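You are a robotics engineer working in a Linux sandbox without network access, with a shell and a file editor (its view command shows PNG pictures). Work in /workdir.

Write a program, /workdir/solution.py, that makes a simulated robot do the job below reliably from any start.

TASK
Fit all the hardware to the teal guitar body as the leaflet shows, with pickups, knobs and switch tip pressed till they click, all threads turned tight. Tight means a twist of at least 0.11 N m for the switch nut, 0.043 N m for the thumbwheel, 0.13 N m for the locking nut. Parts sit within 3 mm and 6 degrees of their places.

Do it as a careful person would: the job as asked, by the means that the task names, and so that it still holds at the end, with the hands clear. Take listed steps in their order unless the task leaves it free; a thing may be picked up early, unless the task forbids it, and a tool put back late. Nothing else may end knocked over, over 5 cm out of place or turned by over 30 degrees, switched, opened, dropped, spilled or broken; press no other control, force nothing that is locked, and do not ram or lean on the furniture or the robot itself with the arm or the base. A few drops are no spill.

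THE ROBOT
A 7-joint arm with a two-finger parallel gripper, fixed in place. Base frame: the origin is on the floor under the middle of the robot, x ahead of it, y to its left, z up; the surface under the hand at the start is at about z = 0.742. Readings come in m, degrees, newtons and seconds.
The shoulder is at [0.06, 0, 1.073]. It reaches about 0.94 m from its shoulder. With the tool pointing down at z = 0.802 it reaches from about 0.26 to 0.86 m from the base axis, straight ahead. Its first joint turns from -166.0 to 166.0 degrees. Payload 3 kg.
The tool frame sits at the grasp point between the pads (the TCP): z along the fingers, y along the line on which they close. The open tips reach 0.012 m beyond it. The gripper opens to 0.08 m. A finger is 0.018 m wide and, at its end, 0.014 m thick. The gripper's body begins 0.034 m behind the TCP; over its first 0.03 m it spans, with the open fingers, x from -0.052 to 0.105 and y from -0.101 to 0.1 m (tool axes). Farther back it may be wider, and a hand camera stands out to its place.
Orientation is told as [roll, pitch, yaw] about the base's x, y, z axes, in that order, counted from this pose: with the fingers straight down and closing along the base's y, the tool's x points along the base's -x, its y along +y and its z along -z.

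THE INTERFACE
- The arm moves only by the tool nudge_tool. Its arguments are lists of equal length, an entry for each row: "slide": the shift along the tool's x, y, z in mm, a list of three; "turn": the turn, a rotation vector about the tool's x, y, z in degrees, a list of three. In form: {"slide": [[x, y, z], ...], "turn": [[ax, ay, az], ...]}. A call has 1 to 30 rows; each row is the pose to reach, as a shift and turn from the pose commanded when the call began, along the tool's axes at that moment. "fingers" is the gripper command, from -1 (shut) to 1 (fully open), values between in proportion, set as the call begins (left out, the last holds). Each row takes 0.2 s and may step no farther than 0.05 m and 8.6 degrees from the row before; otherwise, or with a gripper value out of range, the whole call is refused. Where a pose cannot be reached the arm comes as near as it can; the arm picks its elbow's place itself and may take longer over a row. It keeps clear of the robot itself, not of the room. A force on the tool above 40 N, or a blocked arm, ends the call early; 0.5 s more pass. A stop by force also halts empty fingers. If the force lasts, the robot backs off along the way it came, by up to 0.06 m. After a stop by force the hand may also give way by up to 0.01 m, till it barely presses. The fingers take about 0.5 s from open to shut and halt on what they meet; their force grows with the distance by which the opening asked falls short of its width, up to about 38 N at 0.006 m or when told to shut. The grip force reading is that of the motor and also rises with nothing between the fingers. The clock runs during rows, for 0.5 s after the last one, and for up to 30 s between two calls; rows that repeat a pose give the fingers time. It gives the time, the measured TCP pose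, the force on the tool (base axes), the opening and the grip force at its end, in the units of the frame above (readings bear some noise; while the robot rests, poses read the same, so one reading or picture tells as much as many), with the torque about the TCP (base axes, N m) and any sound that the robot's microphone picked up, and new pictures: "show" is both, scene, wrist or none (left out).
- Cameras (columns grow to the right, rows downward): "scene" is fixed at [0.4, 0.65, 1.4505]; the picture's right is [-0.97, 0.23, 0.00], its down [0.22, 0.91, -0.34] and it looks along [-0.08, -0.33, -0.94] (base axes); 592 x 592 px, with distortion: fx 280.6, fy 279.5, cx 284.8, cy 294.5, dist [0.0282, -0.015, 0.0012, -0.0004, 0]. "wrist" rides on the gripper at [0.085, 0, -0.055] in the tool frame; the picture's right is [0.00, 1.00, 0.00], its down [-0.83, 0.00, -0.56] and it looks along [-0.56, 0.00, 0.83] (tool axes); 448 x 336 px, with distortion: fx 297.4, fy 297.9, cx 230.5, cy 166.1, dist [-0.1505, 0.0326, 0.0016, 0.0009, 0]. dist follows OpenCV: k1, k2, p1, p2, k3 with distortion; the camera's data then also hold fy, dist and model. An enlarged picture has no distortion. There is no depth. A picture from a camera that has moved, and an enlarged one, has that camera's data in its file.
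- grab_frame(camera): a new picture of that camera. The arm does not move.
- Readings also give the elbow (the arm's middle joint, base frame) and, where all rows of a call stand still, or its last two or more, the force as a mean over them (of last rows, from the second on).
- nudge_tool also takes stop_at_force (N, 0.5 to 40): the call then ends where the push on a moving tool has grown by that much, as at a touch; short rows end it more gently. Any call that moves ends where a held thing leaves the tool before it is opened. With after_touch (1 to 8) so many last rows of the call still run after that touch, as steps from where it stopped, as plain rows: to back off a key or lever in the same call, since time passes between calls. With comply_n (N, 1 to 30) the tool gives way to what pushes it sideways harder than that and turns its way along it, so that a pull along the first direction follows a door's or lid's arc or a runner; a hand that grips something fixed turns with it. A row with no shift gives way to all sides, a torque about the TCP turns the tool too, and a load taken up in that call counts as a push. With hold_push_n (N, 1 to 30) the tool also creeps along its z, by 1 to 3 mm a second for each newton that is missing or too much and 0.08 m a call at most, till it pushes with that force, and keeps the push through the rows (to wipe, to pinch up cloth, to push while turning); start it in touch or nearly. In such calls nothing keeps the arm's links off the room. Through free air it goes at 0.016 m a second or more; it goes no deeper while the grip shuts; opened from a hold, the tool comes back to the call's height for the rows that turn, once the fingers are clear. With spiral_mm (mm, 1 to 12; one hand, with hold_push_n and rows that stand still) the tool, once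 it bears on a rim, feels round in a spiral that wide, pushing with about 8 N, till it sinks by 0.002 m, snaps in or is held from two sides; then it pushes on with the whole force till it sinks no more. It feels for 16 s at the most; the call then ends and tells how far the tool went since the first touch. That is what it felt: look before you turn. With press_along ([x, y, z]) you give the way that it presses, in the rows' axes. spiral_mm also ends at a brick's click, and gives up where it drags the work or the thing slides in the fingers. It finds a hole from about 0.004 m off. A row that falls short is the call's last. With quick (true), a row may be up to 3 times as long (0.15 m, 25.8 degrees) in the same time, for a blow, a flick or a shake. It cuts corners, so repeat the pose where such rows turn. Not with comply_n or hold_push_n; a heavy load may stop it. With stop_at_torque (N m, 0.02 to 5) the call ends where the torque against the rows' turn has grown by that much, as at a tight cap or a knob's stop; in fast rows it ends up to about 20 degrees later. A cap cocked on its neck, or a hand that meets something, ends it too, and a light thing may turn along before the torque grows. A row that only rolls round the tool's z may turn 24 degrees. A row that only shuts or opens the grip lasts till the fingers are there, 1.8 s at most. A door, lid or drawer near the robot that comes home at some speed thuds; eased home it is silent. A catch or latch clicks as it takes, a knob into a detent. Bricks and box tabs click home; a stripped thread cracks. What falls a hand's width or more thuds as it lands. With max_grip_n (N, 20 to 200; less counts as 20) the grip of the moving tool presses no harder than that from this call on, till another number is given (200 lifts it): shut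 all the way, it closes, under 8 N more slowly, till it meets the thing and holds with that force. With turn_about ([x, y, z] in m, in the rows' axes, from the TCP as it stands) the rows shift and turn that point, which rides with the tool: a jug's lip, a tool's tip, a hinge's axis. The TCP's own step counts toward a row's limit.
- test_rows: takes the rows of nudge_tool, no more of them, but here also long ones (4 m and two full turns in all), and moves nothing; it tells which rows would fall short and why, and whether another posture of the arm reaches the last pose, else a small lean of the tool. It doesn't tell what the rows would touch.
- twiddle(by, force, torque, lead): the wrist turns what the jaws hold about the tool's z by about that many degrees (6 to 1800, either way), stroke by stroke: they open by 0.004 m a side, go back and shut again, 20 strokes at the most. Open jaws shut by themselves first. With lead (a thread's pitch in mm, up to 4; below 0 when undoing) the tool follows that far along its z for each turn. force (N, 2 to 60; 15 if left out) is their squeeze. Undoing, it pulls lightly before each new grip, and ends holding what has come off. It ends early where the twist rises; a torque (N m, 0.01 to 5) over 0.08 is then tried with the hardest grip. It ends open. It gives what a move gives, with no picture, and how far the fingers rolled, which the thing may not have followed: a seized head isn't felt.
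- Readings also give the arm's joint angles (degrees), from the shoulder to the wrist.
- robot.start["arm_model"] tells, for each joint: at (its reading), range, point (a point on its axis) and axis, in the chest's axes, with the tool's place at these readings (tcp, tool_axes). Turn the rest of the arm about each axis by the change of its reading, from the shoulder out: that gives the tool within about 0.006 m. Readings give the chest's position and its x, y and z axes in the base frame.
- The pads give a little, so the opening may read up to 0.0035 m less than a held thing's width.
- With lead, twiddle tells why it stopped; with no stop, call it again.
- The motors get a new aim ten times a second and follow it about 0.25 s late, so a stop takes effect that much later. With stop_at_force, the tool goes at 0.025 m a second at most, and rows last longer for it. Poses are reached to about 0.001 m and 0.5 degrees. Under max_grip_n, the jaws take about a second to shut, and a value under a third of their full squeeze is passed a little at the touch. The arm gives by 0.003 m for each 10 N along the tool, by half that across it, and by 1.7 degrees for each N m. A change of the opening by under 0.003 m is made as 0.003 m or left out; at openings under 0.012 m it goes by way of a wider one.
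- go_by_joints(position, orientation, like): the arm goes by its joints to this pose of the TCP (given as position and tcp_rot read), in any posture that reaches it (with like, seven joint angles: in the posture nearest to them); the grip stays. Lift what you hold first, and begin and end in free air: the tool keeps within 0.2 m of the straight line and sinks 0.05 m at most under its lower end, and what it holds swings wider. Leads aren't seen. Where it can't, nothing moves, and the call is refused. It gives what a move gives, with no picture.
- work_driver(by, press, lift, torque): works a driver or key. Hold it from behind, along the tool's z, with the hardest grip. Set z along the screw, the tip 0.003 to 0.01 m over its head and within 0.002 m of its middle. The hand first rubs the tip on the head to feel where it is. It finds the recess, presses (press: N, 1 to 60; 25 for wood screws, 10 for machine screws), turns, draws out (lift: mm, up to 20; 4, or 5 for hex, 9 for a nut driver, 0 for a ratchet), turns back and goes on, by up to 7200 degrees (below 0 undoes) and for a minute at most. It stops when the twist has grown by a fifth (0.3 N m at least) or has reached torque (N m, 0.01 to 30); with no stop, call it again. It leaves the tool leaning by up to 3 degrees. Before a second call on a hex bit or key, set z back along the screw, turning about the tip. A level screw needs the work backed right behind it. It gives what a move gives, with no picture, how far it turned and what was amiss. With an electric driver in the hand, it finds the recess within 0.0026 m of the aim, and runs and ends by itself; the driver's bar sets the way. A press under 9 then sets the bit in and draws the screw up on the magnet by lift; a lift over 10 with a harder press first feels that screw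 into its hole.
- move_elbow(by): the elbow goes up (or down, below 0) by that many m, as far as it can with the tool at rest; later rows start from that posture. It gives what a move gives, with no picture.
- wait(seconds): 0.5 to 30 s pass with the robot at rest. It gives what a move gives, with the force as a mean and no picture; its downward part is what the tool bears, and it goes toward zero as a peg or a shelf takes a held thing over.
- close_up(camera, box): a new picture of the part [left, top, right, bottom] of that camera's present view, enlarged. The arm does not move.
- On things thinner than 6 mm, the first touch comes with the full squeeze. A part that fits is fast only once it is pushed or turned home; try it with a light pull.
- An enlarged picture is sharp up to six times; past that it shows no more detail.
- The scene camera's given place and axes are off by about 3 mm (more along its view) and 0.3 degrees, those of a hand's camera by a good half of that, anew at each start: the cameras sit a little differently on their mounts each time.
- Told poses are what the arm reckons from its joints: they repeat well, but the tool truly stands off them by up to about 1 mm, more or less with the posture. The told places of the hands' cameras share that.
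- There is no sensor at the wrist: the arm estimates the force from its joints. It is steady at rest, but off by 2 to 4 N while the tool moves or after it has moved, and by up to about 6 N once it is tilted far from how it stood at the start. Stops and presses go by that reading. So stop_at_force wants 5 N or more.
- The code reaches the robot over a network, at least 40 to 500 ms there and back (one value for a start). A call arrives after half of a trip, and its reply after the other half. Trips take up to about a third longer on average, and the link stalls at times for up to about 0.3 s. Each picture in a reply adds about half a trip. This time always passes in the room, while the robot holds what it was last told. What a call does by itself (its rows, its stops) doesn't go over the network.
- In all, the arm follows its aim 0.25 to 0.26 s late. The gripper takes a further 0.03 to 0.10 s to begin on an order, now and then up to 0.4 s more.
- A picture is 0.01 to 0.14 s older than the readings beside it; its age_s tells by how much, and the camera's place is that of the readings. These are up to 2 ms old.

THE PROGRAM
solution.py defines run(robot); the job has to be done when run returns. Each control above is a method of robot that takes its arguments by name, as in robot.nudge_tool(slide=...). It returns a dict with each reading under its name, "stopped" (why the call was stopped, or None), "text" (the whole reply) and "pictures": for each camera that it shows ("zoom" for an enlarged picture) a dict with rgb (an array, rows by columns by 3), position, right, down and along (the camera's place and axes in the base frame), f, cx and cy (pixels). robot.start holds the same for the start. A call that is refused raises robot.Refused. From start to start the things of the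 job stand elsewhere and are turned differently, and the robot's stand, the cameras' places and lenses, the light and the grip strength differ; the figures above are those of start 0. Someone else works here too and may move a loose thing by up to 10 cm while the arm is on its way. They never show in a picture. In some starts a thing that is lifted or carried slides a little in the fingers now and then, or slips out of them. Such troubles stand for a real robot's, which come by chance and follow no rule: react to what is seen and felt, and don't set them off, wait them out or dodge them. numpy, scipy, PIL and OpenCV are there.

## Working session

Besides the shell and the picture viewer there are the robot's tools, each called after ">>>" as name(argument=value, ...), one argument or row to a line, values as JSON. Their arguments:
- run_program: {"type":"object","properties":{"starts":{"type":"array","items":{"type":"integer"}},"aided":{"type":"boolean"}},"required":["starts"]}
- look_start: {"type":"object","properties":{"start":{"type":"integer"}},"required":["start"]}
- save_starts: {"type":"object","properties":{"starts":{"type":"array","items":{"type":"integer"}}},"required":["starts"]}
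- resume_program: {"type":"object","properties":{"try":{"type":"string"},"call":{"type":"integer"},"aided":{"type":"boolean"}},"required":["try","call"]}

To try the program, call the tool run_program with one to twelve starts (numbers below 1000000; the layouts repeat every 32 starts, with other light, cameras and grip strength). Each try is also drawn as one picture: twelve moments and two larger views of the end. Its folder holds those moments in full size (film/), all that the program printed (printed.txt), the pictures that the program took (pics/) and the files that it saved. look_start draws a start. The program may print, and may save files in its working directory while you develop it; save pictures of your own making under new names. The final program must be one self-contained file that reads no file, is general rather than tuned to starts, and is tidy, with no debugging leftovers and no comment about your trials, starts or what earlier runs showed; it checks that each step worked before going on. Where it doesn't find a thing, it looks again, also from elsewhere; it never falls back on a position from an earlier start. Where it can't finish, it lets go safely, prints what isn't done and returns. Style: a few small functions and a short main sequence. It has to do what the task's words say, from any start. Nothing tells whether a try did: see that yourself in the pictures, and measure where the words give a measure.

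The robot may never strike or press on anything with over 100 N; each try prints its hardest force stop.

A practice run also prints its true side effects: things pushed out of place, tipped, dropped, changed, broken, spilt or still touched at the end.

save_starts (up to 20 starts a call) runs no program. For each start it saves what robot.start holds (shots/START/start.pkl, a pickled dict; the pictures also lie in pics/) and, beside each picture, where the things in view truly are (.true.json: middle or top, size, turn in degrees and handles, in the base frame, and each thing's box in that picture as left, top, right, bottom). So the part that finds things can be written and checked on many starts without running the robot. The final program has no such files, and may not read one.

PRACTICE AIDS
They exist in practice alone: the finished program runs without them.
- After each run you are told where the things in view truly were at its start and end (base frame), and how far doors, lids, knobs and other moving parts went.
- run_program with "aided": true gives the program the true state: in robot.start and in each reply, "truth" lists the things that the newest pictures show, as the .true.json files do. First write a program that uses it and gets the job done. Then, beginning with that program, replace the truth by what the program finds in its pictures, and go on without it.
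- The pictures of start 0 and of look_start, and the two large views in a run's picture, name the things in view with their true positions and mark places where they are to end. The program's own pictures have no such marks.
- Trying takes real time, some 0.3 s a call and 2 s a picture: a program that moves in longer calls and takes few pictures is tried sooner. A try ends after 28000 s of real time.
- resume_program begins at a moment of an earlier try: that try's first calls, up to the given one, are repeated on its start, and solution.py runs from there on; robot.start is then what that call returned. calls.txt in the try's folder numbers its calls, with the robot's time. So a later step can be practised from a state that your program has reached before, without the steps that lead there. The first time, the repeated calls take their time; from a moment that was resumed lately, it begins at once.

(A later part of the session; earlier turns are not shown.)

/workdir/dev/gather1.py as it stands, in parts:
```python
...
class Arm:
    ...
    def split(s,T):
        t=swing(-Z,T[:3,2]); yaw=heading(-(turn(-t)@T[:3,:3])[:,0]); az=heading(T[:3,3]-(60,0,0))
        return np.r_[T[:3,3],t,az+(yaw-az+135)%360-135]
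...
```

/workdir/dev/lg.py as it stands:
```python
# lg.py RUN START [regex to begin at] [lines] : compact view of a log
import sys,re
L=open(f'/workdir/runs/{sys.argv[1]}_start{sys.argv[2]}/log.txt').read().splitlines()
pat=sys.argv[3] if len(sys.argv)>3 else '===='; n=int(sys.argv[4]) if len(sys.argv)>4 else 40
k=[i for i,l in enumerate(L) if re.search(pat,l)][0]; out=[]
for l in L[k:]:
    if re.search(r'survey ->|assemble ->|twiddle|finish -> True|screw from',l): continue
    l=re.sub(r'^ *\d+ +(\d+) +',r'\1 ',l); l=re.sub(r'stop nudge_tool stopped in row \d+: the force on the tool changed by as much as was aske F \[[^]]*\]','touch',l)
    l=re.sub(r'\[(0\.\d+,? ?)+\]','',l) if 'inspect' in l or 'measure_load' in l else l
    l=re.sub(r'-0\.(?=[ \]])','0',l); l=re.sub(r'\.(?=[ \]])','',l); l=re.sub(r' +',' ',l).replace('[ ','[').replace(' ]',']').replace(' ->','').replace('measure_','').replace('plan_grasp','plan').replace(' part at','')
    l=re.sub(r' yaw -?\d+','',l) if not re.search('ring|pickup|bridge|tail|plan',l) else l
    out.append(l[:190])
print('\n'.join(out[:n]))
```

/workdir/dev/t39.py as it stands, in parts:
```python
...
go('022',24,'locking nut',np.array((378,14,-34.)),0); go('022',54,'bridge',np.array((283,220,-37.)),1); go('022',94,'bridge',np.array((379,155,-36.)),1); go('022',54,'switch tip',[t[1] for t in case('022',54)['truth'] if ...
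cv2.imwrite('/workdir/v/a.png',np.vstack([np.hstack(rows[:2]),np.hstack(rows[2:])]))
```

View /workdir/runs/023_start29/film.png

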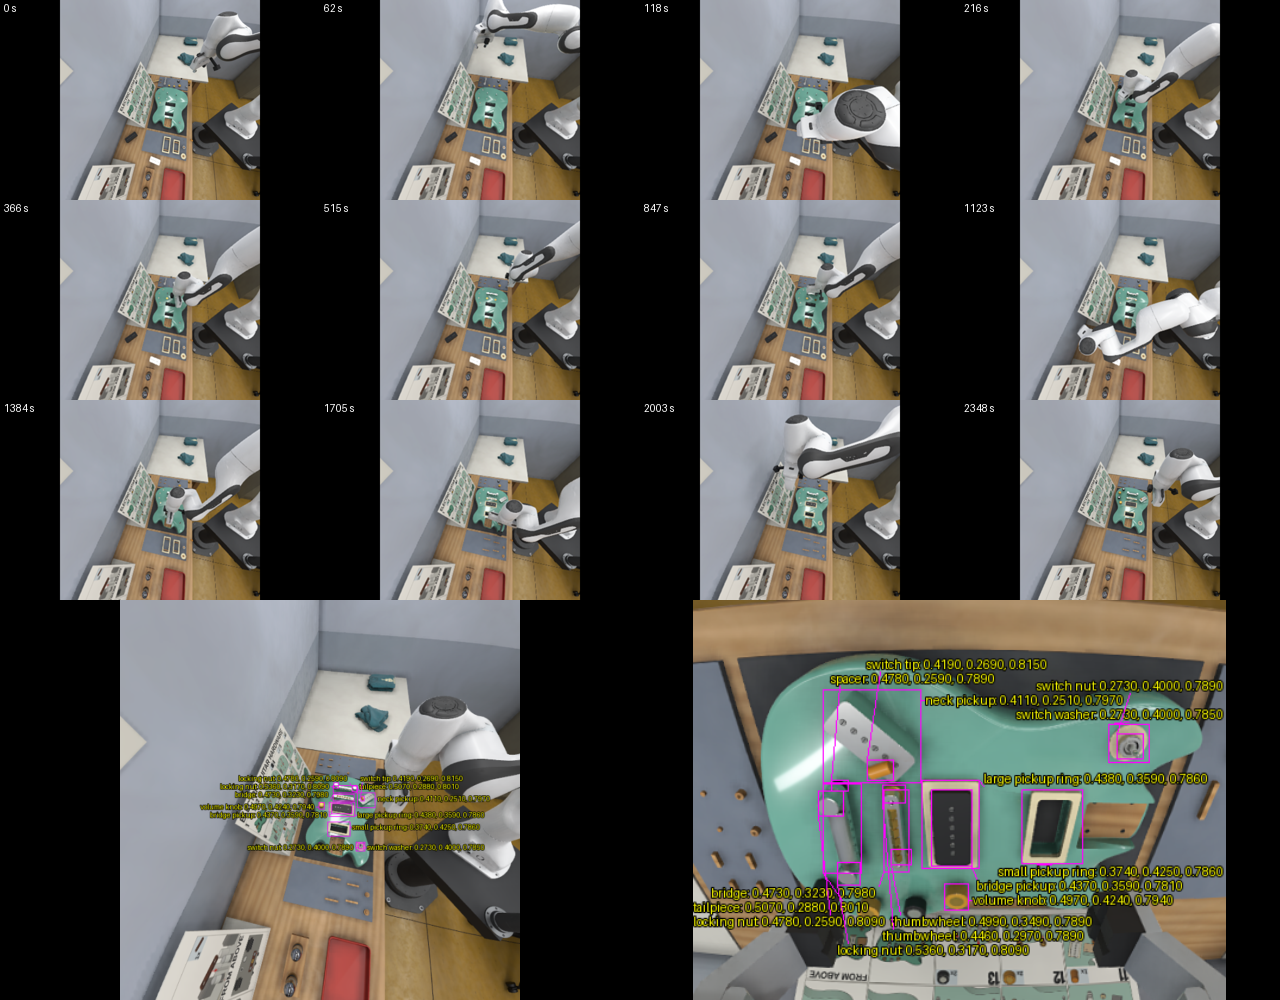

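```bash
cd /workdir/dev; grep -E "seat ->|find_body ->|calibrate ->|leaflet ->" ../runs/023_start29/log.txt | cut -c1-150; grep -nE "stop [^t]|MISSED" ../runs/023_start29/log.txt | cut -c1-200; python3 lg.py 023 29 '==== bridge pickup' 60
```

```text
     6    3   calibrate -> [ 5.5  0.6 -5.2] [0.73]
    12    7  find_body -> [430.7 372.2 784.4] tilt 0 yaw -45 support 0.91 cast [1. 1. 3.] shoulder [   1.2 -525.2  288.6]
    17   11  find_leaflet -> [ -0.3 168.4 -38.2] yaw -0.1 support 0.58
   144  103   measure_seat -> (66, 37, 0) off [ 0.6 -0.3  0.2] yaw 0.0 [0.57]
   273  152   measure_seat -> (66, -37, 0) off [ 0.6 -0.9  0.2] yaw 0.0 [0.57]
   406  202   measure_seat -> (115, 41, 0) off [ 0.5 -1.1 -0.3] yaw -0.0 [0.46]
   444  227   measure_seat -> (115, -41, 0) off [ 0.1 -1.2 -0.2] yaw 0.0 [0.36]
  1095  543   measure_seat -> (15.3, 0, 0) off [-0.7 -3.3 -0. ] yaw -0.8 [0.91]
  1177  590   measure_seat -> (-74.7, 0, 0) off [-0.8 -1.7 -0.3] yaw -1.0 [0.87]
  1598  835   measure_seat -> (-128.8, -88, 0) off [-1.6 -1.9 -0.7] yaw 0.0 [0.41]
  1764  908   measure_seat -> (-128.8, -88, 0) off [-1.5 -2.9  0.2] yaw 0.0 [0.53]
  2123 1161   measure_seat -> (11.1, 87.7, 0) off [ 0.6 -3.8 -0.2] yaw 0.0 [0.64]
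  2166 1189   measure_seat -> (108.9, 112.7, 0) off [ 0.7 -4.8 -0.5] yaw -0.0 [0.63]
  2214 1217   measure_seat -> (57, 109.7, 0) off [ 0.7 -4.3 -0. ] yaw -0.0 [0.65]
  2307 1267   measure_seat -> (154.8, 85.8, 0) off [ 0.6 -4.6 -0.8] yaw -0.0 [0.35]
345:  1802  927    stop stopped in row 4: the force on the tool passed its limit at 57 N (the  at [  81.1 -101.1   40.8]
414:  2264 1236    travel -> MISSED [ 74.5 -97.5  45.4] at [ 74.1 -92.2  51.3] joints [15.1, 16.7, 16.3, 135.1, 10.2, 48.7, -150.5]
539 assemble ==== bridge pickup (15.3, 0, 0)
543 seat (15.3, 0, 0) off [-0.7 -3.3 0].8 [0.91]
549 inspect bridge pickup True score 0.74 [-294.4 246.8 -31] tilt 0 yaw 49 [no truth]
549 plan cost 91 lean 19 yaw 152 open 48 [-24.7 -3.9 15.3] axis [-17.9 -8.1 0] depths [0 0 11.2] reach -3
556 pick True shut 36.4 w 35.3 [-296.4 242.9 2.7] tilt 18
556 set_down 
559 load [-29.1 0.5 15.8] axis [-10.4 -7.9 0] was [-25.2 0 15] w 35.3 [no truth]
561 stop touch at [69.5 -126.4 32]
567 inspect bridge pickup True score 0.71 [71.5 -100.1 12.7] tilt 0 yaw -0 [no truth]
567 plan cost 1 lean 0 yaw 90 open 42 [0 0 17] axis [0 0 0] depths [0 0 0] reach -18
572 pick True shut 34.7 w 34.7 [71.2 -99.9 47.3] tilt 1
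574 load [-0.3 -0.1 17.1] axis [0.2 -0.1 0] was [-0.4 0 17.3] w 34.7 [no truth]
577 stop touch at [14.4 -3.1 15.1]
577 lower True w 34.7 [14.4 -2.9 -2.1] tilt 0 place [14.6 -3.3 0]
578 stop touch at [14.4 -3.1 15.1]
579 heard snap
579 stop touch at [14.6 -3.4 14.1]
579 press None tool [14.6 -3.4 14.1] w 34.7 [14.6 -3.1 -3.1] tilt 0
586 inspect bridge pickup True score 0.58 [14.6 -3.2 -2.8] tilt 0 yaw -1 [no truth]
586 assemble ==== neck pickup (-74.7, 0, 0)
590 seat (-74.7, 0, 0) off [-0.8 -1.7 -0.3].0 [0.87]
594 inspect neck pickup True score 0.58 [-397.6 48.8 -31.1] tilt 0 yaw 172 [no truth]
594 plan cost 29 lean 0 yaw 106 open 44 [0 0 17] axis [0 0 0] depths [0 0 7.1] reach -66
599 pick True shut 29.4 w 29.4 [-397.3 49.1 3.9] tilt 0
599 set_down 
601 load [-0.8 -0.1 16.1] axis [0.3 0.1 0] was [-0.2 0 16] w 29.4 [no truth]
603 stop touch at [72.6 -99.5 29]
610 inspect neck pickup True score 0.52 [71.6 -99.4 12.7] tilt 0 yaw 90 [no truth]
610 plan cost 1 lean 0 yaw 0 open 37 [0 0 17] axis [0 0 0] depths [0 0 0] reach -18
615 pick True shut 29.4 w 29.4 [71.4 -99.6 47.8] tilt 1
617 load [-0.2 -0.1 17.3] axis [0.5 0.6 0] was [-0.1 0 17.5] w 29.4 [no truth]
620 stop touch at [-75.7 -2.4 28.5]
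621 stop touch at [-75.7 -2.8 24.4]
622 spiral stopped in row 1: it sank and bears again, or is held from two sides; the commanded pose is now the measured one 0.0, 1.0]] | stopped in row 1: it sank and bears again, or is held
624 stop touch at [-74.7 -5 20]
625 spiral stopped in row 1: it sank and bears again, or is held from two sides; the commanded pose is now the measured one 0]] | stopped in row 1: it sank and bears again, or is held from t
627 stop touch at [-74.6 -5 19.9]
629 load [-1.4 -0.1 15.9] axis [0.5 -10.3 0] was [-0.2 -0.1 17.3] w 29.4 [no truth]
629 lower False w 29.4 [-73.6 -3 24.1] tilt 14 place [-75.5 -1.7 -0.3]
629 set_down 
631 load [-1.5 -0.2 15.7] axis [0.6 -9.7 0] was [-1.4 -0.1 15.9] w 29.4 [no truth]
634 stop touch at [70.7 -98.2 28.7]
640 inspect neck pickup True score 0.52 [71.3 -98.9 12.8] tilt 0 yaw -135 [no truth]
640 plan cost 1 lean 0 yaw 135 open 37 [0 0 17] axis [0 0 0] depths [0 0 0] reach -18
645 pick True shut 29.4 w 29.4 [71.1 -99.9 47.4] tilt 0
647 load [0.5 0 17] axis [0 0.4 0] was [0.2 0 17.1] w 29.4 [no truth]
650 stop touch at [-75 -1.2 28.5]
651 stop touch at [-75.2 -3.1 22.1]
652 spiral stopped in row 1: it sank and bears again, or is held from two sides; the commanded pose is now the measured one 0]] | stopped in row 1: it sank and bears again, or is held from t
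654 stop touch at [-74.7 -4.2 20.3]
655 spiral stopped in row 1: it sank and bears again, or is held from two sides; the commanded pose is now the measured one 0]] | stopped in row 1: it sank and bears again, or is held from t
657 stop touch at [-74.7 -4.8 19.9]
659 load [-0.8 -0.1 16] axis [0.1 -12.2 0] was [0.5 0 17] w 29.4 [no truth]
659 lower False w 29.4 [-75.3 -3.3 23.7] tilt 14 place [-75.5 -1.7 -0.3]
659 set_down 
661 load [-0.9 -0.1 15.7] axis [0.1 -12.2 0] was [-0.8 -0.1 16] w 29.4 [no truth]
663 stop touch at [70.5 -98.6 28.4]
669 inspect neck pickup True score 0.53 [72.1 -100.2 12.7] tilt 0 yaw -135 [no truth]
669 plan cost 1 lean 0 yaw 135 open 37 [0 0 17] axis [0 0 0] depths [0 0 0] reach -18
675 pick True shut 29.4 w 29.4 [71.8 -99.9 47.5] tilt 0
```

```bash
cd /workdir/dev; python3 lg.py 023 29 '==== bridge \(' 75 | cut -c1-150; ls ../runs/023_start29/ | grep -E "seat|hand_neck|hand_bridge" | tr '\n' ' '
```

```text
391 assemble ==== bridge (66, 37, 0)
397 inspect bridge True score 0.46 [277.7 179.4 -32.9] tilt 6 yaw 22 [no truth]
397 plan cost 34 lean 3 yaw 112 open 20 [0 0 8] axis [0 8 0] depths [0 0 0] reach -34
402 pick True shut 12.3 w 12.3 [277.7 179.6 2.3] tilt 6
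404 load [-0.8 0 7.3] axis [-1 7.6 0] was [-0.2 0 7.3] w 12.3 [no truth]
407 stop touch at [66.3 -2.5 31]
408 stop touch at [66.1 -2.7 30.6]
409 spiral None 0.0, 1.0]] [66.6 -4.9 20.6] [-3.4, 3.5, 4.2]
411 lower True w 12.6 [66.8 -3.5 13.7] tilt 1 place [66.6 -0.6 0.2]
418 inspect bridge True score 0.64 [66.4 -4.1 14] tilt 1 yaw -0 [no truth]
418 finish False
422 inspect bridge True score 0.65 [66.3 -4.1 14.1] tilt 0 yaw -0 [no truth]
422 plan cost 0 lean 0 yaw 90 open 20 [0 0 8] axis [0 0 0] depths [0 0 0] reach -33
427 pick True shut 12.3 w 12.3 [65.8 -4.9 49.5] tilt 1
429 load [-0.7 -0.1 8.3] axis [-0.3 0.2 0] was [-0.3 0 8.6] w 12.3 [no truth]
432 stop touch at [66.3 -1.5 32.8]
433 stop touch at [66.3 -1.6 32.8]
434 spiral stopped in row 1: it sank and bears again, or is held from two sides; the commanded pose is now the measured one 0]] | stopped in row 1: it
436 lower True w 12.3 [66.9 -3.6 14] tilt 0 place [66.6 -0.6 0.2]
442 inspect bridge True score 0.63 [66.7 -3.8 14.2] tilt 0 yaw -1 [no truth]
442 finish False
446 inspect bridge True score 0.65 [66.7 -3.9 14.1] tilt 0 yaw -1 [no truth]
446 plan cost 0 lean 0 yaw 89 open 20 [0 0 8] axis [0 0 0] depths [0 0 0] reach -33
451 pick True shut 12.3 w 12.3 [66.2 -4.5 49.5] tilt 1
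453 load [-0.3 -0.1 7.9] axis [0 -0.1 0] was [-0.2 0 7.9] w 12.3 [no truth]
456 stop touch at [66.6 -1.1 32.8]
457 stop touch at [66.5 -1.1 32.7]
458 spiral stopped in row 1: it sank and bears again, or is held from two sides; the commanded pose is now the measured one 0]] | stopped in row 1: it
460 lower True w 12.3 [65.9 -3.6 14.1] tilt 1 place [66.6 -0.6 0.2]
466 inspect bridge True score 0.64 [65.9 -4.1 14.1] tilt 0 yaw -1 [no truth]
466 finish False
470 inspect bridge True score 0.64 [65.7 -3.9 14.1] tilt 0 yaw -1 [no truth]
470 plan cost 0 lean 0 yaw 89 open 20 [0 0 8] axis [0 0 0] depths [0 0 0] reach -33
475 pick True shut 12.3 w 12.3 [65.2 -4.5 49.4] tilt 0
477 load [-0.2 -0.1 7.5] axis [-0.1 0.2 0] was [0.2 0 7.8] w 12.3 [no truth]
480 stop touch at [67.2 -1 32.2]
481 stop touch at [67.2 -0.8 32.1]
482 spiral stopped in row 1: it sank and bears again, or is held from two sides; the commanded pose is now the measured one 0]] | stopped in row 1: it
484 lower True w 12.3 [65.5 -3.7 13.8] tilt 0 place [66.6 -0.6 0.2]
490 inspect bridge True score 0.64 [65.5 -4.3 14] tilt 1 yaw -1 [no truth]
490 finish False
494 inspect bridge True score 0.66 [65.4 -4.3 14] tilt 0 yaw -1 [no truth]
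494 plan cost 0 lean 0 yaw 89 open 20 [0 0 8] axis [0 0 0] depths [0 0 0] reach -32
500 pick True shut 12.3 w 12.3 [65.1 -4.5 48.7] tilt 1
502 load [-0.9 -0.1 8.7] axis [-0.3 0.2 0] was [-0.3 0 9.2] w 12.3 [no truth]
505 stop touch at [66.3 -1.4 33.2]
506 stop touch at [66.3 -1.1 33.2]
507 spiral stopped in row 1: it sank and bears again, or is held from two sides; the commanded pose is now the measured one 0]] | stopped in row 1: it
509 lower True w 12.3 [65.4 -3.1 13.7] tilt 0 place [66.6 -0.6 0.2]
515 inspect bridge True score 0.62 [64.9 -3.8 14] tilt 1 yaw -1 [no truth]
515 finish False
519 inspect bridge True score 0.64 [65.1 -3.7 14.1] tilt 0 yaw -1 [no truth]
519 plan cost 0 lean 0 yaw 89 open 20 [0 0 8] axis [0 0 0] depths [0 0 0] reach -33
524 pick True shut 12.3 w 12.3 [64.7 -4.4 49.4] tilt 0
526 load [-0.4 -0.1 8.6] axis [-0.2 0.1 0] was [0.1 0 8.6] w 12.3 [no truth]
529 stop touch at [66.5 -0.6 33.2]
530 stop touch at [66.5 -0.4 33.1]
531 spiral stopped in row 1: it sank and bears again, or is held from two sides; the commanded pose is now the measured one 0]] | stopped in row 1: it
533 lower True w 12.3 [65.6 -2.7 14.1] tilt 1 place [66.6 -0.6 0.2]
539 inspect bridge True score 0.63 [65.5 -3.5 14.1] tilt 0 yaw -1 [no truth]
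539 finish False
539 assemble TROUBLE it would not go onto its place
539 assemble ==== bridge pickup (15.3, 0, 0)
543 seat (15.3, 0, 0) off [-0.7 -3.3 0].8 [0.91]
549 inspect bridge pickup True score 0.74 [-294.4 246.8 -31] tilt 0 yaw 49 [no truth]
549 plan cost 91 lean 19 yaw 152 open 48 [-24.7 -3.9 15.3] axis [-17.9 -8.1 0] depths [0 0 11.2] reach -3
556 pick True shut 36.4 w 35.3 [-296.4 242.9 2.7] tilt 18
556 set_down 
559 load [-29.1 0.5 15.8] axis [-10.4 -7.9 0] was [-25.2 0 15] w 35.3 [no truth]
561 stop touch at [69.5 -126.4 32]
567 inspect bridge pickup True score 0.71 [71.5 -100.1 12.7] tilt 0 yaw -0 [no truth]
567 plan cost 1 lean 0 yaw 90 open 42 [0 0 17] axis [0 0 0] depths [0 0 0] reach -18
572 pick True shut 34.7 w 34.7 [71.2 -99.9 47.3] tilt 1
574 load [-0.3 -0.1 17.1] axis [0.2 -0.1 0] was [-0.4 0 17.3] w 34.7 [no truth]
577 stop touch at [14.4 -3.1 15.1]
o003_seat.jpg o004_seat.jpg o010_seat.jpg o011_seat.jpg o017_seat.jpg o018_seat.jpg o024_seat.jpg o025_seat.jpg o055_hand_bridge.jpg o060_hand_bridge.jpg o065_hand_bridge.jpg o070_hand_bridge.jpg o075_hand_bridge.jpg o080_hand_bridge.jpg o083_seat.jpg o084_seat.jpg o087_hand_bridgepickup.jpg o090_hand_bridgepickup.jpg o093_seat.jpg o094_seat.jpg o097_hand_neckpickup.jpg o100_hand_neckpickup.jpg o101_hand_neckpickup.jpg o102_hand_neckpickup.jpg o105_hand_neckpickup.jpg o106_hand_neckpickup.jpg o107_hand_neckpickup.jpg o110_hand_neckpickup.jpg o111_hand_neckpickup.jpg o112_hand_neckpickup.jpg o115_hand_neckpickup.jpg o116_hand_neckpickup.jpg o117_hand_neckpickup.jpg o120_hand_neckpickup.jpg o121_hand_neckpickup.jpg o122_hand_neckpickup.jpg o125_hand_neckpickup.jpg o126_hand_neckpickup.jpg o127_hand_neckpickup.jpg o138_seat.jpg o139_seat.jpg o150_seat.jpg o151_seat.jpg o170_seat.jpg o171_seat.jpg o177_seat.jpg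 o178_seat.jpg o185_seat.jpg o186_seat.jpg o194_seat.jpg o195_seat.jpg 
```

```bash
cd /workdir/dev; python3 lg.py 023 29 '==== thumb' 115 | grep -vE "plan cost|set_down" | cut -c1-130
```

```text
98 assemble ==== thumbwheel (66, 37, 0)
103 seat (66, 37, 0) off [0.6 -0.3 0.2].0 [0.57]
107 inspect thumbwheel True score 0.57 [241.7 34.5 -25.7] tilt 0 [no truth]
112 pick True shut 17.8 w 17.8 [241.3 34.1 8.7] tilt 1
114 load [0.1 0 9.4] axis [0.8 -0.1 0] was [0.1 0 9.5] w 17.8 [no truth]
117 stop touch at [66.5 36.7 18.9]
117 lower True w 17.8 [66.5 36.6 9.5] tilt 0 place [66.6 36.7 0.2]
143 screw True
148 inspect thumbwheel True score 0.54 [66.9 36 5.5] tilt 0 [no truth]
148 assemble ==== thumbwheel (66, -37, 0)
152 seat (66, -37, 0) off [0.6 -0.9 0.2].0 [0.57]
156 inspect thumbwheel True score 0.55 [241.7 -15.8 -25.8] tilt 0 [no truth]
161 pick True shut 17.8 w 17.8 [240.7 -15.5 8.9] tilt 0
164 load [1.1 0 9.4] axis [-0.1 0 0] was [1 0 9.3] w 17.8 [no truth]
167 stop touch at [66.1 -37.1 18.8]
167 lower True w 17.8 [66.2 -38.3 9.4] tilt 0 place [66.6 -37.9 0.2]
193 screw True
198 inspect thumbwheel True score 0.53 [66.4 -38.2 5.5] tilt 1 [no truth]
198 assemble ==== spacer (115, 41, 0)
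202 seat (115, 41, 0) off [0.5 -1.1 -0.3].0 [0.46]
206 inspect spacer True score 0.75 [294.6 -166.8 -38.7] tilt 0 [no truth]
211 pick True shut 12.9 w 12.9 [293.9 -167.6 -3.8] tilt 0
213 load [0.6 0 11] axis [0 -0.1 0] was [0.6 0 10.4] w 12.9 [no truth]
217 lower True w 12.9 [115.8 39.9 5.2] tilt 0 place [115.5 39.9 -0.3]
223 inspect spacer True score 0.61 [116 40.1 5.4] tilt 0 [no truth]
223 assemble ==== spacer (115, -41, 0)
227 seat (115, -41, 0) off [0.1 -1.2 -0.2].0 [0.36]
231 inspect spacer True score 0.74 [370.7 -84.8 -38.8] tilt 0 [no truth]
236 pick True shut 13.6 w 13.6 [370.4 -85.2 -3.8] tilt 0
238 load [0.5 -0.1 10] axis [0.4 0 0] was [0.3 0 10.1] w 13.6 [no truth]
241 stop touch at [115.7 -41.6 15.1]
241 lower True w 13.6 [115.7 -42.1 5.1] tilt 0 place [115.1 -42.2 -0.2]
247 inspect spacer True score 0.63 [115.8 -42 5.3] tilt 0 [no truth]
247 assemble ==== tailpiece (115, 41, 0)
251 inspect tailpiece True score 0.56 [289.7 82.5 -21.3] tilt 1 yaw 90 [no truth]
256 pick True shut 17.5 w 17.5 [289.8 81.8 12.8] tilt 1
259 load [0 0 6.8] axis [1.9 0.1 0] was [-0.1 0 8.1] w 17.5 [no truth]
263 lower True w 17.5 [115.2 -0.7 17.5] tilt 0 place [115.3 -1.2 -0.2]
269 inspect tailpiece True score 0.47 [114.9 -0.7 17.3] tilt 1 yaw -0 [no truth]
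269 assemble ==== locking nut (115, 41, 0)
273 inspect locking nut True score 0.49 [256.3 -139.2 -29.4] tilt 1 [no truth]
278 pick True shut 16.4 w 16.4 [256 -139.5 5.4] tilt 1
280 load [0 -0.1 13.9] axis [0.3 -0.5 0] was [0.8 0 13.5] w 16.4 [no truth]
283 stop touch at [115.8 40.8 44.4]
283 lower True w 16.4 [115.8 40.7 30.5] tilt 0 place [115.5 39.9 -0.3]
309 screw True
314 inspect locking nut True score 0.54 [115.9 39.3 25.1] tilt 1 [no truth]
314 assemble ==== locking nut (115, -41, 0)
320 inspect locking nut True score 0.51 [369.6 26.9 -33.2] tilt 31 [no truth]
323 unwind [76.4, 12.3, -38.0, 128.2, 10.9, 42.8, -7.7] [37.3, 9.5, 1.3, 128.3, -0.2, 42.4, 0.1]
329 pick True shut 16.8 w 16.8 [370 26.9 1.8] tilt 22
331 load [-0.7 0.3 14.4] axis [-7.6 0.1 0] was [-0.9 0 13.7] w 16.8 [no truth]
334 stop touch at [72.7 -100.3 21.4]
340 inspect locking nut True score 0.51 [71.8 -98.8 6.7] tilt 0 [no truth]
345 pick True shut 16.8 w 16.8 [71.8 -99.6 41.9] tilt 0
347 load [0.9 -0.1 12.6] axis [0.3 -0.5 0] was [0.8 0 12.8] w 16.8 [no truth]
350 stop touch at [115.3 -42.1 43.6]
350 lower True w 16.4 [115.2 -43 31] tilt 0 place [115.1 -42.2 -0.2]
376 screw False
381 inspect locking nut True score 0.49 [115.2 -43.1 24.9] tilt 0 [no truth]
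386 screw False
391 inspect locking nut True score 0.50 [115.1 -43.6 25.2] tilt 0 [no truth]
391 assemble ==== bridge (66, 37, 0)
397 inspect bridge True score 0.46 [277.7 179.4 -32.9] tilt 6 yaw 22 [no truth]
402 pick True shut 12.3 w 12.3 [277.7 179.6 2.3] tilt 6
404 load [-0.8 0 7.3] axis [-1 7.6 0] was [-0.2 0 7.3] w 12.3 [no truth]
407 stop touch at [66.3 -2.5 31]
408 stop touch at [66.1 -2.7 30.6]
409 spiral None 0.0, 1.0]] [66.6 -4.9 20.6] [-3.4, 3.5, 4.2]
411 lower True w 12.6 [66.8 -3.5 13.7] tilt 1 place [66.6 -0.6 0.2]
418 inspect bridge True score 0.64 [66.4 -4.1 14] tilt 1 yaw -0 [no truth]
418 finish False
422 inspect bridge True score 0.65 [66.3 -4.1 14.1] tilt 0 yaw -0 [no truth]
427 pick True shut 12.3 w 12.3 [65.8 -4.9 49.5] tilt 1
429 load [-0.7 -0.1 8.3] axis [-0.3 0.2 0] was [-0.3 0 8.6] w 12.3 [no truth]
432 stop touch at [66.3 -1.5 32.8]
433 stop touch at [66.3 -1.6 32.8]
434 spiral stopped in row 1: it sank and bears again, or is held from two sides; the commanded pose is now the measured one 0]] | 
436 lower True w 12.3 [66.9 -3.6 14] tilt 0 place [66.6 -0.6 0.2]
442 inspect bridge True score 0.63 [66.7 -3.8 14.2] tilt 0 yaw -1 [no truth]
442 finish False
446 inspect bridge True score 0.65 [66.7 -3.9 14.1] tilt 0 yaw -1 [no truth]
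451 pick True shut 12.3 w 12.3 [66.2 -4.5 49.5] tilt 1
453 load [-0.3 -0.1 7.9] axis [0 -0.1 0] was [-0.2 0 7.9] w 12.3 [no truth]
456 stop touch at [66.6 -1.1 32.8]
457 stop touch at [66.5 -1.1 32.7]
458 spiral stopped in row 1: it sank and bears again, or is held from two sides; the commanded pose is now the measured one 0]] | 
460 lower True w 12.3 [65.9 -3.6 14.1] tilt 1 place [66.6 -0.6 0.2]
466 inspect bridge True score 0.64 [65.9 -4.1 14.1] tilt 0 yaw -1 [no truth]
466 finish False
470 inspect bridge True score 0.64 [65.7 -3.9 14.1] tilt 0 yaw -1 [no truth]
475 pick True shut 12.3 w 12.3 [65.2 -4.5 49.4] tilt 0
477 load [-0.2 -0.1 7.5] axis [-0.1 0.2 0] was [0.2 0 7.8] w 12.3 [no truth]
480 stop touch at [67.2 -1 32.2]
481 stop touch at [67.2 -0.8 32.1]
482 spiral stopped in row 1: it sank and bears again, or is held from two sides; the commanded pose is now the measured one 0]] | 
484 lower True w 12.3 [65.5 -3.7 13.8] tilt 0 place [66.6 -0.6 0.2]
490 inspect bridge True score 0.64 [65.5 -4.3 14] tilt 1 yaw -1 [no truth]
490 finish False
494 inspect bridge True score 0.66 [65.4 -4.3 14] tilt 0 yaw -1 [no truth]
500 pick True shut 12.3 w 12.3 [65.1 -4.5 48.7] tilt 1
```

```bash
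cd /workdir/dev; cat > mo.py <<'EOF'
# mo.py RUN START cols height patterns... : montage of overlay pictures
import sys,glob,cv2,numpy as np
d=f'/workdir/runs/{sys.argv[1]}_start{sys.argv[2]}/'; cols,h=int(sys.argv[3]),int(sys.argv[4]); I=[]
for p in sys.argv[5:]:
    for f in sorted(glob.glob(d+p+'*')):
        a=cv2.imread(f); s=min(h/a.shape[0],h*4/3/a.shape[1]); a=cv2.resize(a,None,fx=s,fy=s,interpolation=cv2.INTER_AREA); c=np.zeros((h,h*4//3+1,3),np.uint8); c[:a.shape[0],:a.shape[1]]=a[:h,:c.shape[1]]; cv2.putText(c,f.split('/')[-1][:22],(3,14),0,.5,(0,255,255),1); I.append(c)
while len(I)%cols: I.append(I[0]*0)
cv2.imwrite('/workdir/v/a.png',np.vstack([np.hstack(I[k:k+cols]) for k in range(0,len(I),cols)]))
EOF
python3 mo.py 023 29 3 330 o093 o094 o100 o101 o083 o084
```

```text
(no output)
```

View /workdir/v/a.png

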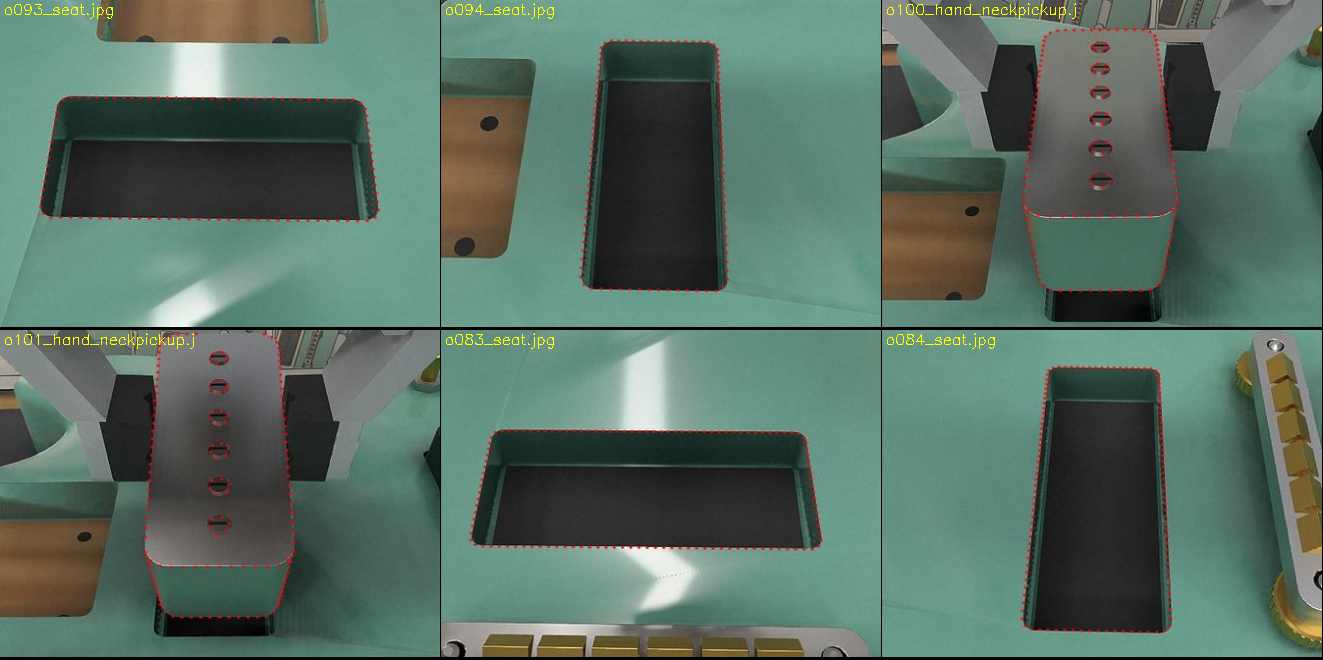

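```bash
cd /workdir/runs; grep -E "twiddle" 023_start29/log.txt | cut -c1-220; echo; grep -hE "twiddle" 02[023]_start*/log.txt | sed -E 's/^ *[0-9]+ +[0-9]+ +//; s/[0-9.]+/N/g' | sort | uniq -c; grep -c "screw -> False" 02[023]_start*/log.txt | grep -v ":0"; for s in 29 126 107 122 120 118 97 108 110 119 123 103; do echo "$s $(grep -E 'calibrate ->' 023_start$s/log.txt | cut -c28-50) $(grep -E 'find_body ->' 023_start$s/log.txt | sed 's/.*shoulder//') $(grep -E 'seat ->' 023_start$s/log.txt | sed -E 's/.*off \[ *([-0-9.]+) +([-0-9.]+).*/(\1,\2)/' | tr '\n' ' ')"; done; cat ../src/f_arm.py
```

```text
   260  143    twiddle the twist at the wrist rose to the torque asked for 0.7992
   393  193    twiddle the twist at the wrist rose to the torque asked for 0.7986
   621  309    twiddle the twist at the wrist rose to the torque asked for 0.8229
   798  376    twiddle  0.8232
   847  386    twiddle  0.8230
  1752  899    twiddle the twist at the wrist rose to the torque asked for 0.7990

     21 twiddle  N
    168 twiddle the twist at the wrist rose to the torque asked for N
020_start15/log.txt:2
020_start37/log.txt:2
020_start55/log.txt:2
020_start59/log.txt:1
020_start62/log.txt:1
022_start10/log.txt:2
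022_start16/log.txt:1
022_start19/log.txt:1
022_start24/log.txt:2
023_start107/log.txt:1
023_start126/log.txt:4
023_start29/log.txt:2
29 [ 5.5  0.6 -5.2] [0.73]  [   1.2 -525.2  288.6] (0.6,-0.3) (0.6,-0.9) (0.5,-1.1) (0.1,-1.2) (-0.7,-3.3) (-0.8,-1.7) (-1.6,-1.9) (-1.5,-2.9) (0.6,-3.8) (0.7,-4.8) (0.7,-4.3) (0.6,-4.6) 
126 [ 0.6  0.9 -1.3] [0.75]  [ 151.5 -475.3  289.1] (0.5,-0.1) (0.6,-0.4) (1.,-0.6) (1.,-0.4) (1.,-0.7) (0.8,-0.6) (0.5,-0.5) (0.9,-0.5) (1.5,-0.3) (1.7,-0.6) (1.7,-0.3) (1.9,-0.7) 
107 [ 0.5 -1.2 -1.7] [0.72]  [ 150.7 -473.7  290.3] (0.2,0.) (0.5,0.2) (0.8,0.5) (0.4,0.3) (0.9,-0.3) (0.9,0.4) (0.4,0.7) (1.2,-0.5) (1.3,-0.5) (1.4,-0.5) (1.4,-0.6) (1.7,-0.9) 
122 [-0.1  1.3 -1.3] [0.7]  [ 103.5 -574.6  289.7] (0.1,-0.4) (0.4,-0.5) (0.1,-0.2) (0.5,-0.1) (0.4,-0.9) (0.6,-1.1) (1.,-1.5) (1.4,-1.8) (0.6,-0.4) (0.7,-0.1) (0.6,-0.2) (1.,0.1) 
120 [-1.2 -1.3  0.8] [0.71]  [ 100.1 -475.   289.7] (0.4,-0.4) (0.5,-0.7) (1.1,-1.4) (0.7,-1.2) (1.1,-1.3) (1.3,-0.4) (0.5,-0.4) (0.9,-1.5) (1.9,-1.5) (2.2,-2.1) (1.9,-1.7) (2.1,-2.1) 
118 [ 2.3 -0.3 -0.7] [0.73]  [ 153.4 -524.2  290.1] (0.5,-0.2) (1.2,-0.3) (1.3,-0.2) (1.4,-0.2) (1.1,-0.8) (1.,-0.5) (0.6,-0.4) (0.6,-1.) (0.7,-0.7) (1.,-0.8) (0.8,-0.6) (1.,-0.8) 
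97 [ 0.6 -2.4 -0.4] [0.74]  [  54.8 -473.3  289.2] (1.4,0.6) (1.9,-0.) (1.5,-0.6) (1.4,-0.5) (0.8,-1.1) (0.6,-0.8) (0.8,-0.5) (0.7,-1.7) (0.6,-1.5) (0.6,-1.7) (0.4,-1.6) (0.1,-1.7) 
108 [-0.9  0.1  1.3] [0.68]  [ 153.3 -524.2  291.2] (0.6,-0.3) (1.4,-0.5) (2.,-0.7) (1.8,-0.6) (1.9,-1.) (2.,-1.2) (2.5,-1.3) (3.1,-1.9) (2.1,-0.9) (2.5,-1.7) (2.6,-1.9) (3.4,-2.4) 
110 [ 2.6  2.9 -2.6] [0.74]  [ 101.3 -524.9  290.1] (0.1,-0.5) (0.7,-0.9) (1.1,-1.4) (0.9,-2.3) (0.9,-1.4) (0.9,-0.9) (0.3,-0.8) (0.7,-1.5) (1.6,-1.7) (1.8,-2.3) (2.9,-2.7) (3.1,-3.8) 
119 [1.  0.5 0.6] [0.73]  [  52.6 -524.5  289. ] (1.3,0.) (1.5,-0.2) (1.5,-0.3) (1.3,-0.4) (0.4,-1.1) (0.4,-0.5) (-0.2,0.3) (0.5,-0.7) (1.3,-1.) (1.5,-1.6) (1.4,-1.4) (1.5,-2.) 
123 [ 1.   0.2 -1.1] [0.69]  [  52.9 -524.4  289.4] (0.3,0.1) (0.8,-0.) (0.6,-0.3) (0.7,-0.2) (0.8,-0.9) (0.8,-0.5) (0.4,-0.4) (0.3,-1.1) (0.7,-1.1) (1.2,-1.2) (0.9,-0.9) (1.2,-1.3) 
103 [ 0.8 -0.1 -0.8] [0.72]  [  48.7 -574.3  290.7] (0.2,-0.4) (0.1,-0.8) (0.9,-0.6) (0.4,-0.8) (0.3,-0.3) (0.2,0.3) (0.,0.7) (0.6,-0.4) (1.,-0.3) (1.3,-0.7) (1.2,-0.3) (1.2,-0.9) 


# ---------------------------------------------------------------- the arm

LENS = pose((85, 0, -55), np.array([[0, 1, 0], [-0.8273, 0, -0.5618], [-0.5618, 0, 0.8273]]).T)
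PALM = np.r_[grid((-22, 0, 22), np.linspace(-101, 101, 21), [-34]),
             grid((-31, 31), np.linspace(-101, 101, 11), (-60, -90, -120)),
             grid((-52, -40), (-40, -20, 0, 20, 40), (-43, -85)),
             grid((40, 60, 80, 97), (-16, 0, 16), [-46]), grid([107], (-16, 0, 16), (-70, -90)),
             grid((-50, 50), (-50, 50), (-160, -220))]


def finger_points(inner, outer):
    """Points on the fingers, over the way their pads sweep between two openings."""
    side = np.r_[grid(np.linspace(-8, 8, 6), np.linspace(inner / 2 + 1, outer / 2 + 13, 8), [12]),
                 grid((-9, 9), np.linspace(inner / 2, outer / 2 + 14, 7), (9, -4)),
                 grid((-9, 0, 9), [outer / 2 + 14], [4]), grid((-9, 0, 9), [outer / 2 + 22], [-12]),
                 grid((-9, 0, 9), [outer / 2 + 28], [-22])]
    return np.r_[side, side * (1, -1, 1)]


class Arm:
    """The robot's controls, with poses told in a frame of choice."""

    def __init__(self, robot):
        start = robot.start
        self.robot, self.optics = robot, start["pictures"]["wrist"]
        self.origin, self.mount, self.clicks = pose(), LENS, 0
        self.shoulder = (start["chest position"] + np.dot(start["arm_model"]["point"][0], start["chest axes"])) * 1000
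        self.note(start)

    def note(self, reply):
        rotation = Rotation.from_euler("xyz", reply["tcp_rot"], degrees=True).as_matrix() @ DOWN
        self.tool = inverse(self.origin) @ pose(np.array(reply["position"]) * 1000, rotation)
        self.width, (swivel, roll, self.wrist) = reply["grip_width"] * 1000, reply["joint angles"][2::2]
        self.wound_up = abs(swivel) > 40 or abs(roll) > 120
        self.stopped, heard = reply["stopped"] or "", str(reply.get("heard"))
        self.clicks += heard.count("click") + heard.count("snap") - heard.count("pop")

    def rebase(self, frame):
        """Tell poses in this frame from now on."""
        back = inverse(frame)
        self.origin, self.tool, self.shoulder = self.origin @ frame, back @ self.tool, apply(back, self.shoulder)

    def posture(self, tool, wrist=-45.0):
        """Position, lean and yaw of a tool pose, the yaw unwrapped for a last joint near this angle."""
        lean = swing(-Z, tool[:3, 2])
        yaw, azimuth = heading(-(turn(-lean) @ tool[:3, 0])), heading(tool[:3, 3] - self.shoulder)
        return np.r_[tool[:3, 3], lean, azimuth - wrist + wrapped(yaw - azimuth + wrist)]

    def joints(self, tool):
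        """For a tool pose with the elbow straight up: the wrist's distance from the shoulder and its three angles."""
        fingers = tool[:3, 2]
        forearm = knuckle = tool[:3, 3] - 207 * fingers - self.shoulder
        for _ in range(4):
            crank = unit(forearm - fingers * (forearm @ fingers))
            wrist = knuckle - 88 * crank
            stretch, side = np.linalg.norm(wrist), unit((-wrist[1], wrist[0], 0))
            droop = np.arccos(min((stretch ** 2 + 393 ** 2 - 327 ** 2) / (2 * stretch * 393), 1)) + 0.211
            forearm = np.cos(droop) * wrist + np.sin(droop) * np.cross(side, wrist)
        twist = self.posture(tool)[6] - heading(tool[:3, 3] - self.shoulder)
        return (stretch, heading((fingers @ unit(np.cross(side, forearm)), fingers @ side)), angle(forearm, fingers),
                wrapped(heading((-crank @ tool[:3, 0], crank @ tool[:3, 1])) + twist) - twist)

    def overreach(self, tool):
        """By how much a pose is too far, too near or too twisted for the arm; below 0 where it is none of these."""
        stretch, roll, bend, spin = self.joints(tool)
        return max(stretch - 711, 280 - stretch, min(abs(roll) - 105, 50), 2 * (8 - bend), 2 * (abs(spin + 45) - 155))

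    def path(self, goals, pace):
        """Poses in small steps from the present one through the goals."""
        poses, start = [], self.posture(self.tool, self.wrist)
        for end in map(self.posture, goals):
            span = end - start
            count = int(max(np.linalg.norm(span[:3]) / pace, (np.linalg.norm(span[3:6]) + abs(span[6])) / 8)) + 1
            poses += [pose(q[:3], turn(q[3:6]) @ upright(q[6])) for q in np.linspace(start, end, count + 1)[1:]]
            start = end
        return poses

    def rows(self, poses, opening=None, **options):
        if opening is not None:
            options["fingers"] = float(np.clip(opening / 40 - 1, -1, 1))
        steps = [inverse(self.tool) @ step for step in poses]
        self.note(self.robot.nudge_tool(slide=[step[:3, 3].tolist() for step in steps],
                                        turn=[turn_vector(step[:3, :3]).tolist() for step in steps], **options))

    def move(self, *goals, pace=45.0, rest=1, **options):
        """Go through these poses, so many millimetres a row; tells whether the last was reached."""
        poses = self.path(goals, pace)
        poses += poses[-1:] * rest
        for first in range(0, len(poses), 28):
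            rows = poses[first:first + 28]
            self.rows(rows if near(self.tool, rows[0], 49, 8.5) else [poses[first - 1]] + rows, **options)
            if self.stopped:
                return False
            if not near(self.tool, rows[-1], 1.2, 1):
                self.rows([self.tool])
            if not near(self.tool, rows[-1], 25, 6):
                return False
        return near(self.tool, goals[-1], 4, 3)

    def rise(self, by, **options):
        return self.move(shifted(self.tool, Z * by), **{"pace": 12, "rest": 0, **options})

    def perch(self):
        """A pose high over the body in which the arm is at ease."""
        ahead = unit((np.array([60, 0, 0]) - self.shoulder) * (1, 1, 0))
        return pose(self.shoulder * (1, 1, 0) + 540 * ahead + 150 * Z, upright(heading(ahead)))

    def unwind(self):
        """Go by the joints to the perch, with the elbow straight above the line of the arm."""
        goal = self.origin @ self.perch()
        azimuth, angles = heading(goal[:3, 3]), Rotation.from_matrix(goal[:3, :3] @ DOWN).as_euler("xyz", degrees=True)
        self.note(self.robot.go_by_joints(position=(goal[:3, 3] / 1000).tolist(), orientation=angles.tolist(),
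                                          like=[azimuth, 15, 0, 125, 0, 40, wrapped(azimuth - angles[2])]))

    def feel(self):
        """Feel round for the hole under a part that has landed on a rim, then take the push off."""
        self.rows([self.tool], hold_push_n=10, spiral_mm=2.5)
        self.rows([shifted(self.tool, Z * 3)])

    def grip(self, opening):
        self.rows([self.tool], opening)

    def roll(self, by, sink, opening):
        """Set the fingers, then turn the upright tool clockwise about its axis as it sinks."""
        start, count = self.tool, int(abs(by) / 23) + 1
        shares = np.r_[0, 0, np.linspace(0, 1, count + 1)]
        self.rows([start @ pose(Z * sink * share, turn(Z * by * share)) for share in shares], opening)

    def shoot(self, points, screens=()):
        """An enlarged picture that takes in these points."""
        local = apply(inverse(self.tool @ self.mount), points)
        rays, lens = np.clip(local[:, :2] / np.maximum(local[:, 2:], 1), -1, 1), self.optics
        bend = np.polyval([lens["dist"][1], lens["dist"][0], 1], np.minimum((rays ** 2).sum(1, keepdims=True), 1.5))
        spots, size = (lens["cx"], lens["cy"]) + lens["f"] * rays * bend, np.array(lens["rgb"].shape[1::-1])
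        low = np.clip(spots.min(0), 0, size - 40)
        box = np.r_[low, np.clip(spots.max(0), low + 40, size)]
        picture = self.robot.close_up(camera="wrist", box=box.tolist())["pictures"]["zoom"]
        axes = self.origin[:3, :3].T @ np.c_[picture["right"], picture["down"], picture["along"]]
        tool = pose(self.tool[:3, 3], Rotation.from_matrix(axes @ LENS[:3, :3].T).as_matrix())
        fingers = [apply(tool, grid((-10, 10), (self.width / 2 + np.array([-1, 30])) * side, (13, -37))) for side in (-1, 1)]
        return View(picture, tool @ self.mount, fingers + list(screens))

    def shoot_hand(self, points):
        """The same for points in the tool's frame, and told in that frame."""
        view = self.shoot(apply(self.tool, points))
        return View(dict(rgb=view.rgb, f=view.f, cx=view.centre[0], cy=view.centre[1]), self.mount)
```

```bash
cd /workdir/runs; ls 023_start29 | grep -v '^o[0-9]' | head -20; grep -n twiddle 023_start29/calls.txt | cut -c1-400; for f in 020_start15 020_start37 020_start55 020_start59 020_start62 022_start10 022_start16 022_start19 022_start24 023_start107 023_start126; do echo "== $f"; grep -E -A1 "screw ->" $f/log.txt | grep -A1 "screw -> False" | grep -v '^--' | sed -E 's/\[[0-9., ]+\] //' | cut -c1-150; done; ls /workdir/dev/e*.py; grep -l twiddle /workdir/dev/*.py
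```

```text
calls.txt
film
film.png
log.txt
pics
printed.txt
shots.pkl
solution.py
143:143 260.0 s twiddle
193:193 392.9 s twiddle
309:309 620.7 s twiddle
376:376 798.5 s twiddle
386:386 846.7 s twiddle
899:899 1751.7 s twiddle
== 020_start15
   970  406   screw -> False
   978  411   inspect -> locking nut True score 0.37 [116.2 -41.8  25.8] tilt 0 yaw 5 [locking nut err [0.9 0.1 0.1] tilt 0 yaw -143]
  1020  415   screw -> False
  1031  421   inspect -> locking nut True score 0.39 [116.2 -41.9  25.5] tilt 0 yaw -16 [locking nut err [ 0.9  0.1 -0.3] tilt 0 yaw -145]
== 020_start37
   856  399   screw -> False
   864  404   inspect -> locking nut True score 0.42 [116.4  39.7  25.3] tilt 1 yaw -8 [locking nut err [-0.2 -0.2 -0.2] tilt 0 yaw 112]
   924  408   screw -> False
   931  413   inspect -> locking nut True score 0.42 [116.4  39.6  25.6] tilt 0 yaw 7 [locking nut err [-0.3 -0.3  0.1] tilt 0 yaw 109]
== 020_start55
  1050  413   screw -> False
  1059  418   inspect -> locking nut True score 0.40 [114.6 -42.9  25.3] tilt 0 yaw 9 [locking nut err [-0.8  0.4  0.3] tilt 0 yaw 141]
  1112  422   screw -> False
  1122  427   inspect -> locking nut True score 0.41 [115.  -43.6  25.5] tilt 0 yaw 4 [locking nut err [-1.1  0.4  0.4] tilt 0 yaw 138]
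== 020_start59
  1384  812   screw -> False
  1393  817   inspect -> locking nut True score 0.36 [116.2 -43.6  25.6] tilt 0 yaw -5 [locking nut err [ 0.1 -0.6  0.3] tilt 0 yaw -88]
== 020_start62
  2142  951   screw -> False
  2152  956   inspect -> locking nut True score 0.36 [116.1 -41.5  25.1] tilt 0 yaw 3 [locking nut err [ 0.9 -0.1  0.5] tilt 0 yaw 176]
== 022_start10
   991  397   screw -> False
   999  402   inspect -> locking nut True score 0.40 [115.4 -42.6  25. ] tilt 1 yaw -7 [locking nut err [ 0.1  0.2 -0. ] tilt 0 yaw 156]
  1072  406   screw -> False
  1079  411   inspect -> locking nut True score 0.41 [115.1 -43.5  24.8] tilt 1 yaw 14 [locking nut err [ 0.5  0.1 -0.2] tilt 0 yaw 152]
== 022_start16
   880  400   screw -> False
   888  406   inspect -> locking nut True score 0.43 [115.8 -42.7  25.6] tilt 0 yaw -6 [locking nut err [ 0.1 -0.6 -0.2] tilt 0 yaw 45]
== 022_start19
   826  347   screw -> False
   846  353   inspect -> locking nut True score 0.41 [117.5  39.8  25.5] tilt 0 yaw 72 [locking nut err [ 0.4 -0.  -0.5] tilt 0 yaw 172]
== 022_start24
  1008  436   screw -> False
  1017  441   inspect -> locking nut True score 0.38 [116.4 -41.7  25.8] tilt 0 yaw -18 [locking nut err [0.6 0.  0.2] tilt 0 yaw -109]
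  1072  445   screw -> False
  1081  450   inspect -> locking nut True score 0.37 [116.3 -41.9  25.9] tilt 0 yaw -2 [locking nut err [-0.1  0.5  0.3] tilt 0 yaw -112]
== 023_start107
  1090  507   screw -> False
  1097  512   inspect -> locking nut True score 0.49 [116.2 -41.5  25.9] tilt 1 yaw -9 [no truth]
== 023_start126
   772  333   screw -> False
   781  338   inspect -> locking nut True score 0.54 [116.8  39.8  25.3] tilt 1 yaw -0 [no truth]
   845  342   screw -> False
   853  347   inspect -> locking nut True score 0.53 [116.5  40.   25.4] tilt 1 yaw -2 [no truth]
   996  388   screw -> False
  1004  393   inspect -> locking nut True score 0.48 [116.4 -41.9  25.4] tilt 1 yaw 1 [no truth]
  1056  397   screw -> False
  1063  402   inspect -> locking nut True score 0.52 [116.3 -42.   25.1] tilt 1 yaw 11 [no truth]
/workdir/dev/e1.py
/workdir/dev/e2.py
/workdir/dev/ed.py
/workdir/dev/dry.py
/workdir/dev/e1.py
/workdir/dev/harness.py
/workdir/dev/lg.py
/workdir/dev/x1.py
/workdir/dev/x2.py
/workdir/dev/x3.py
/workdir/dev/x4.py
```

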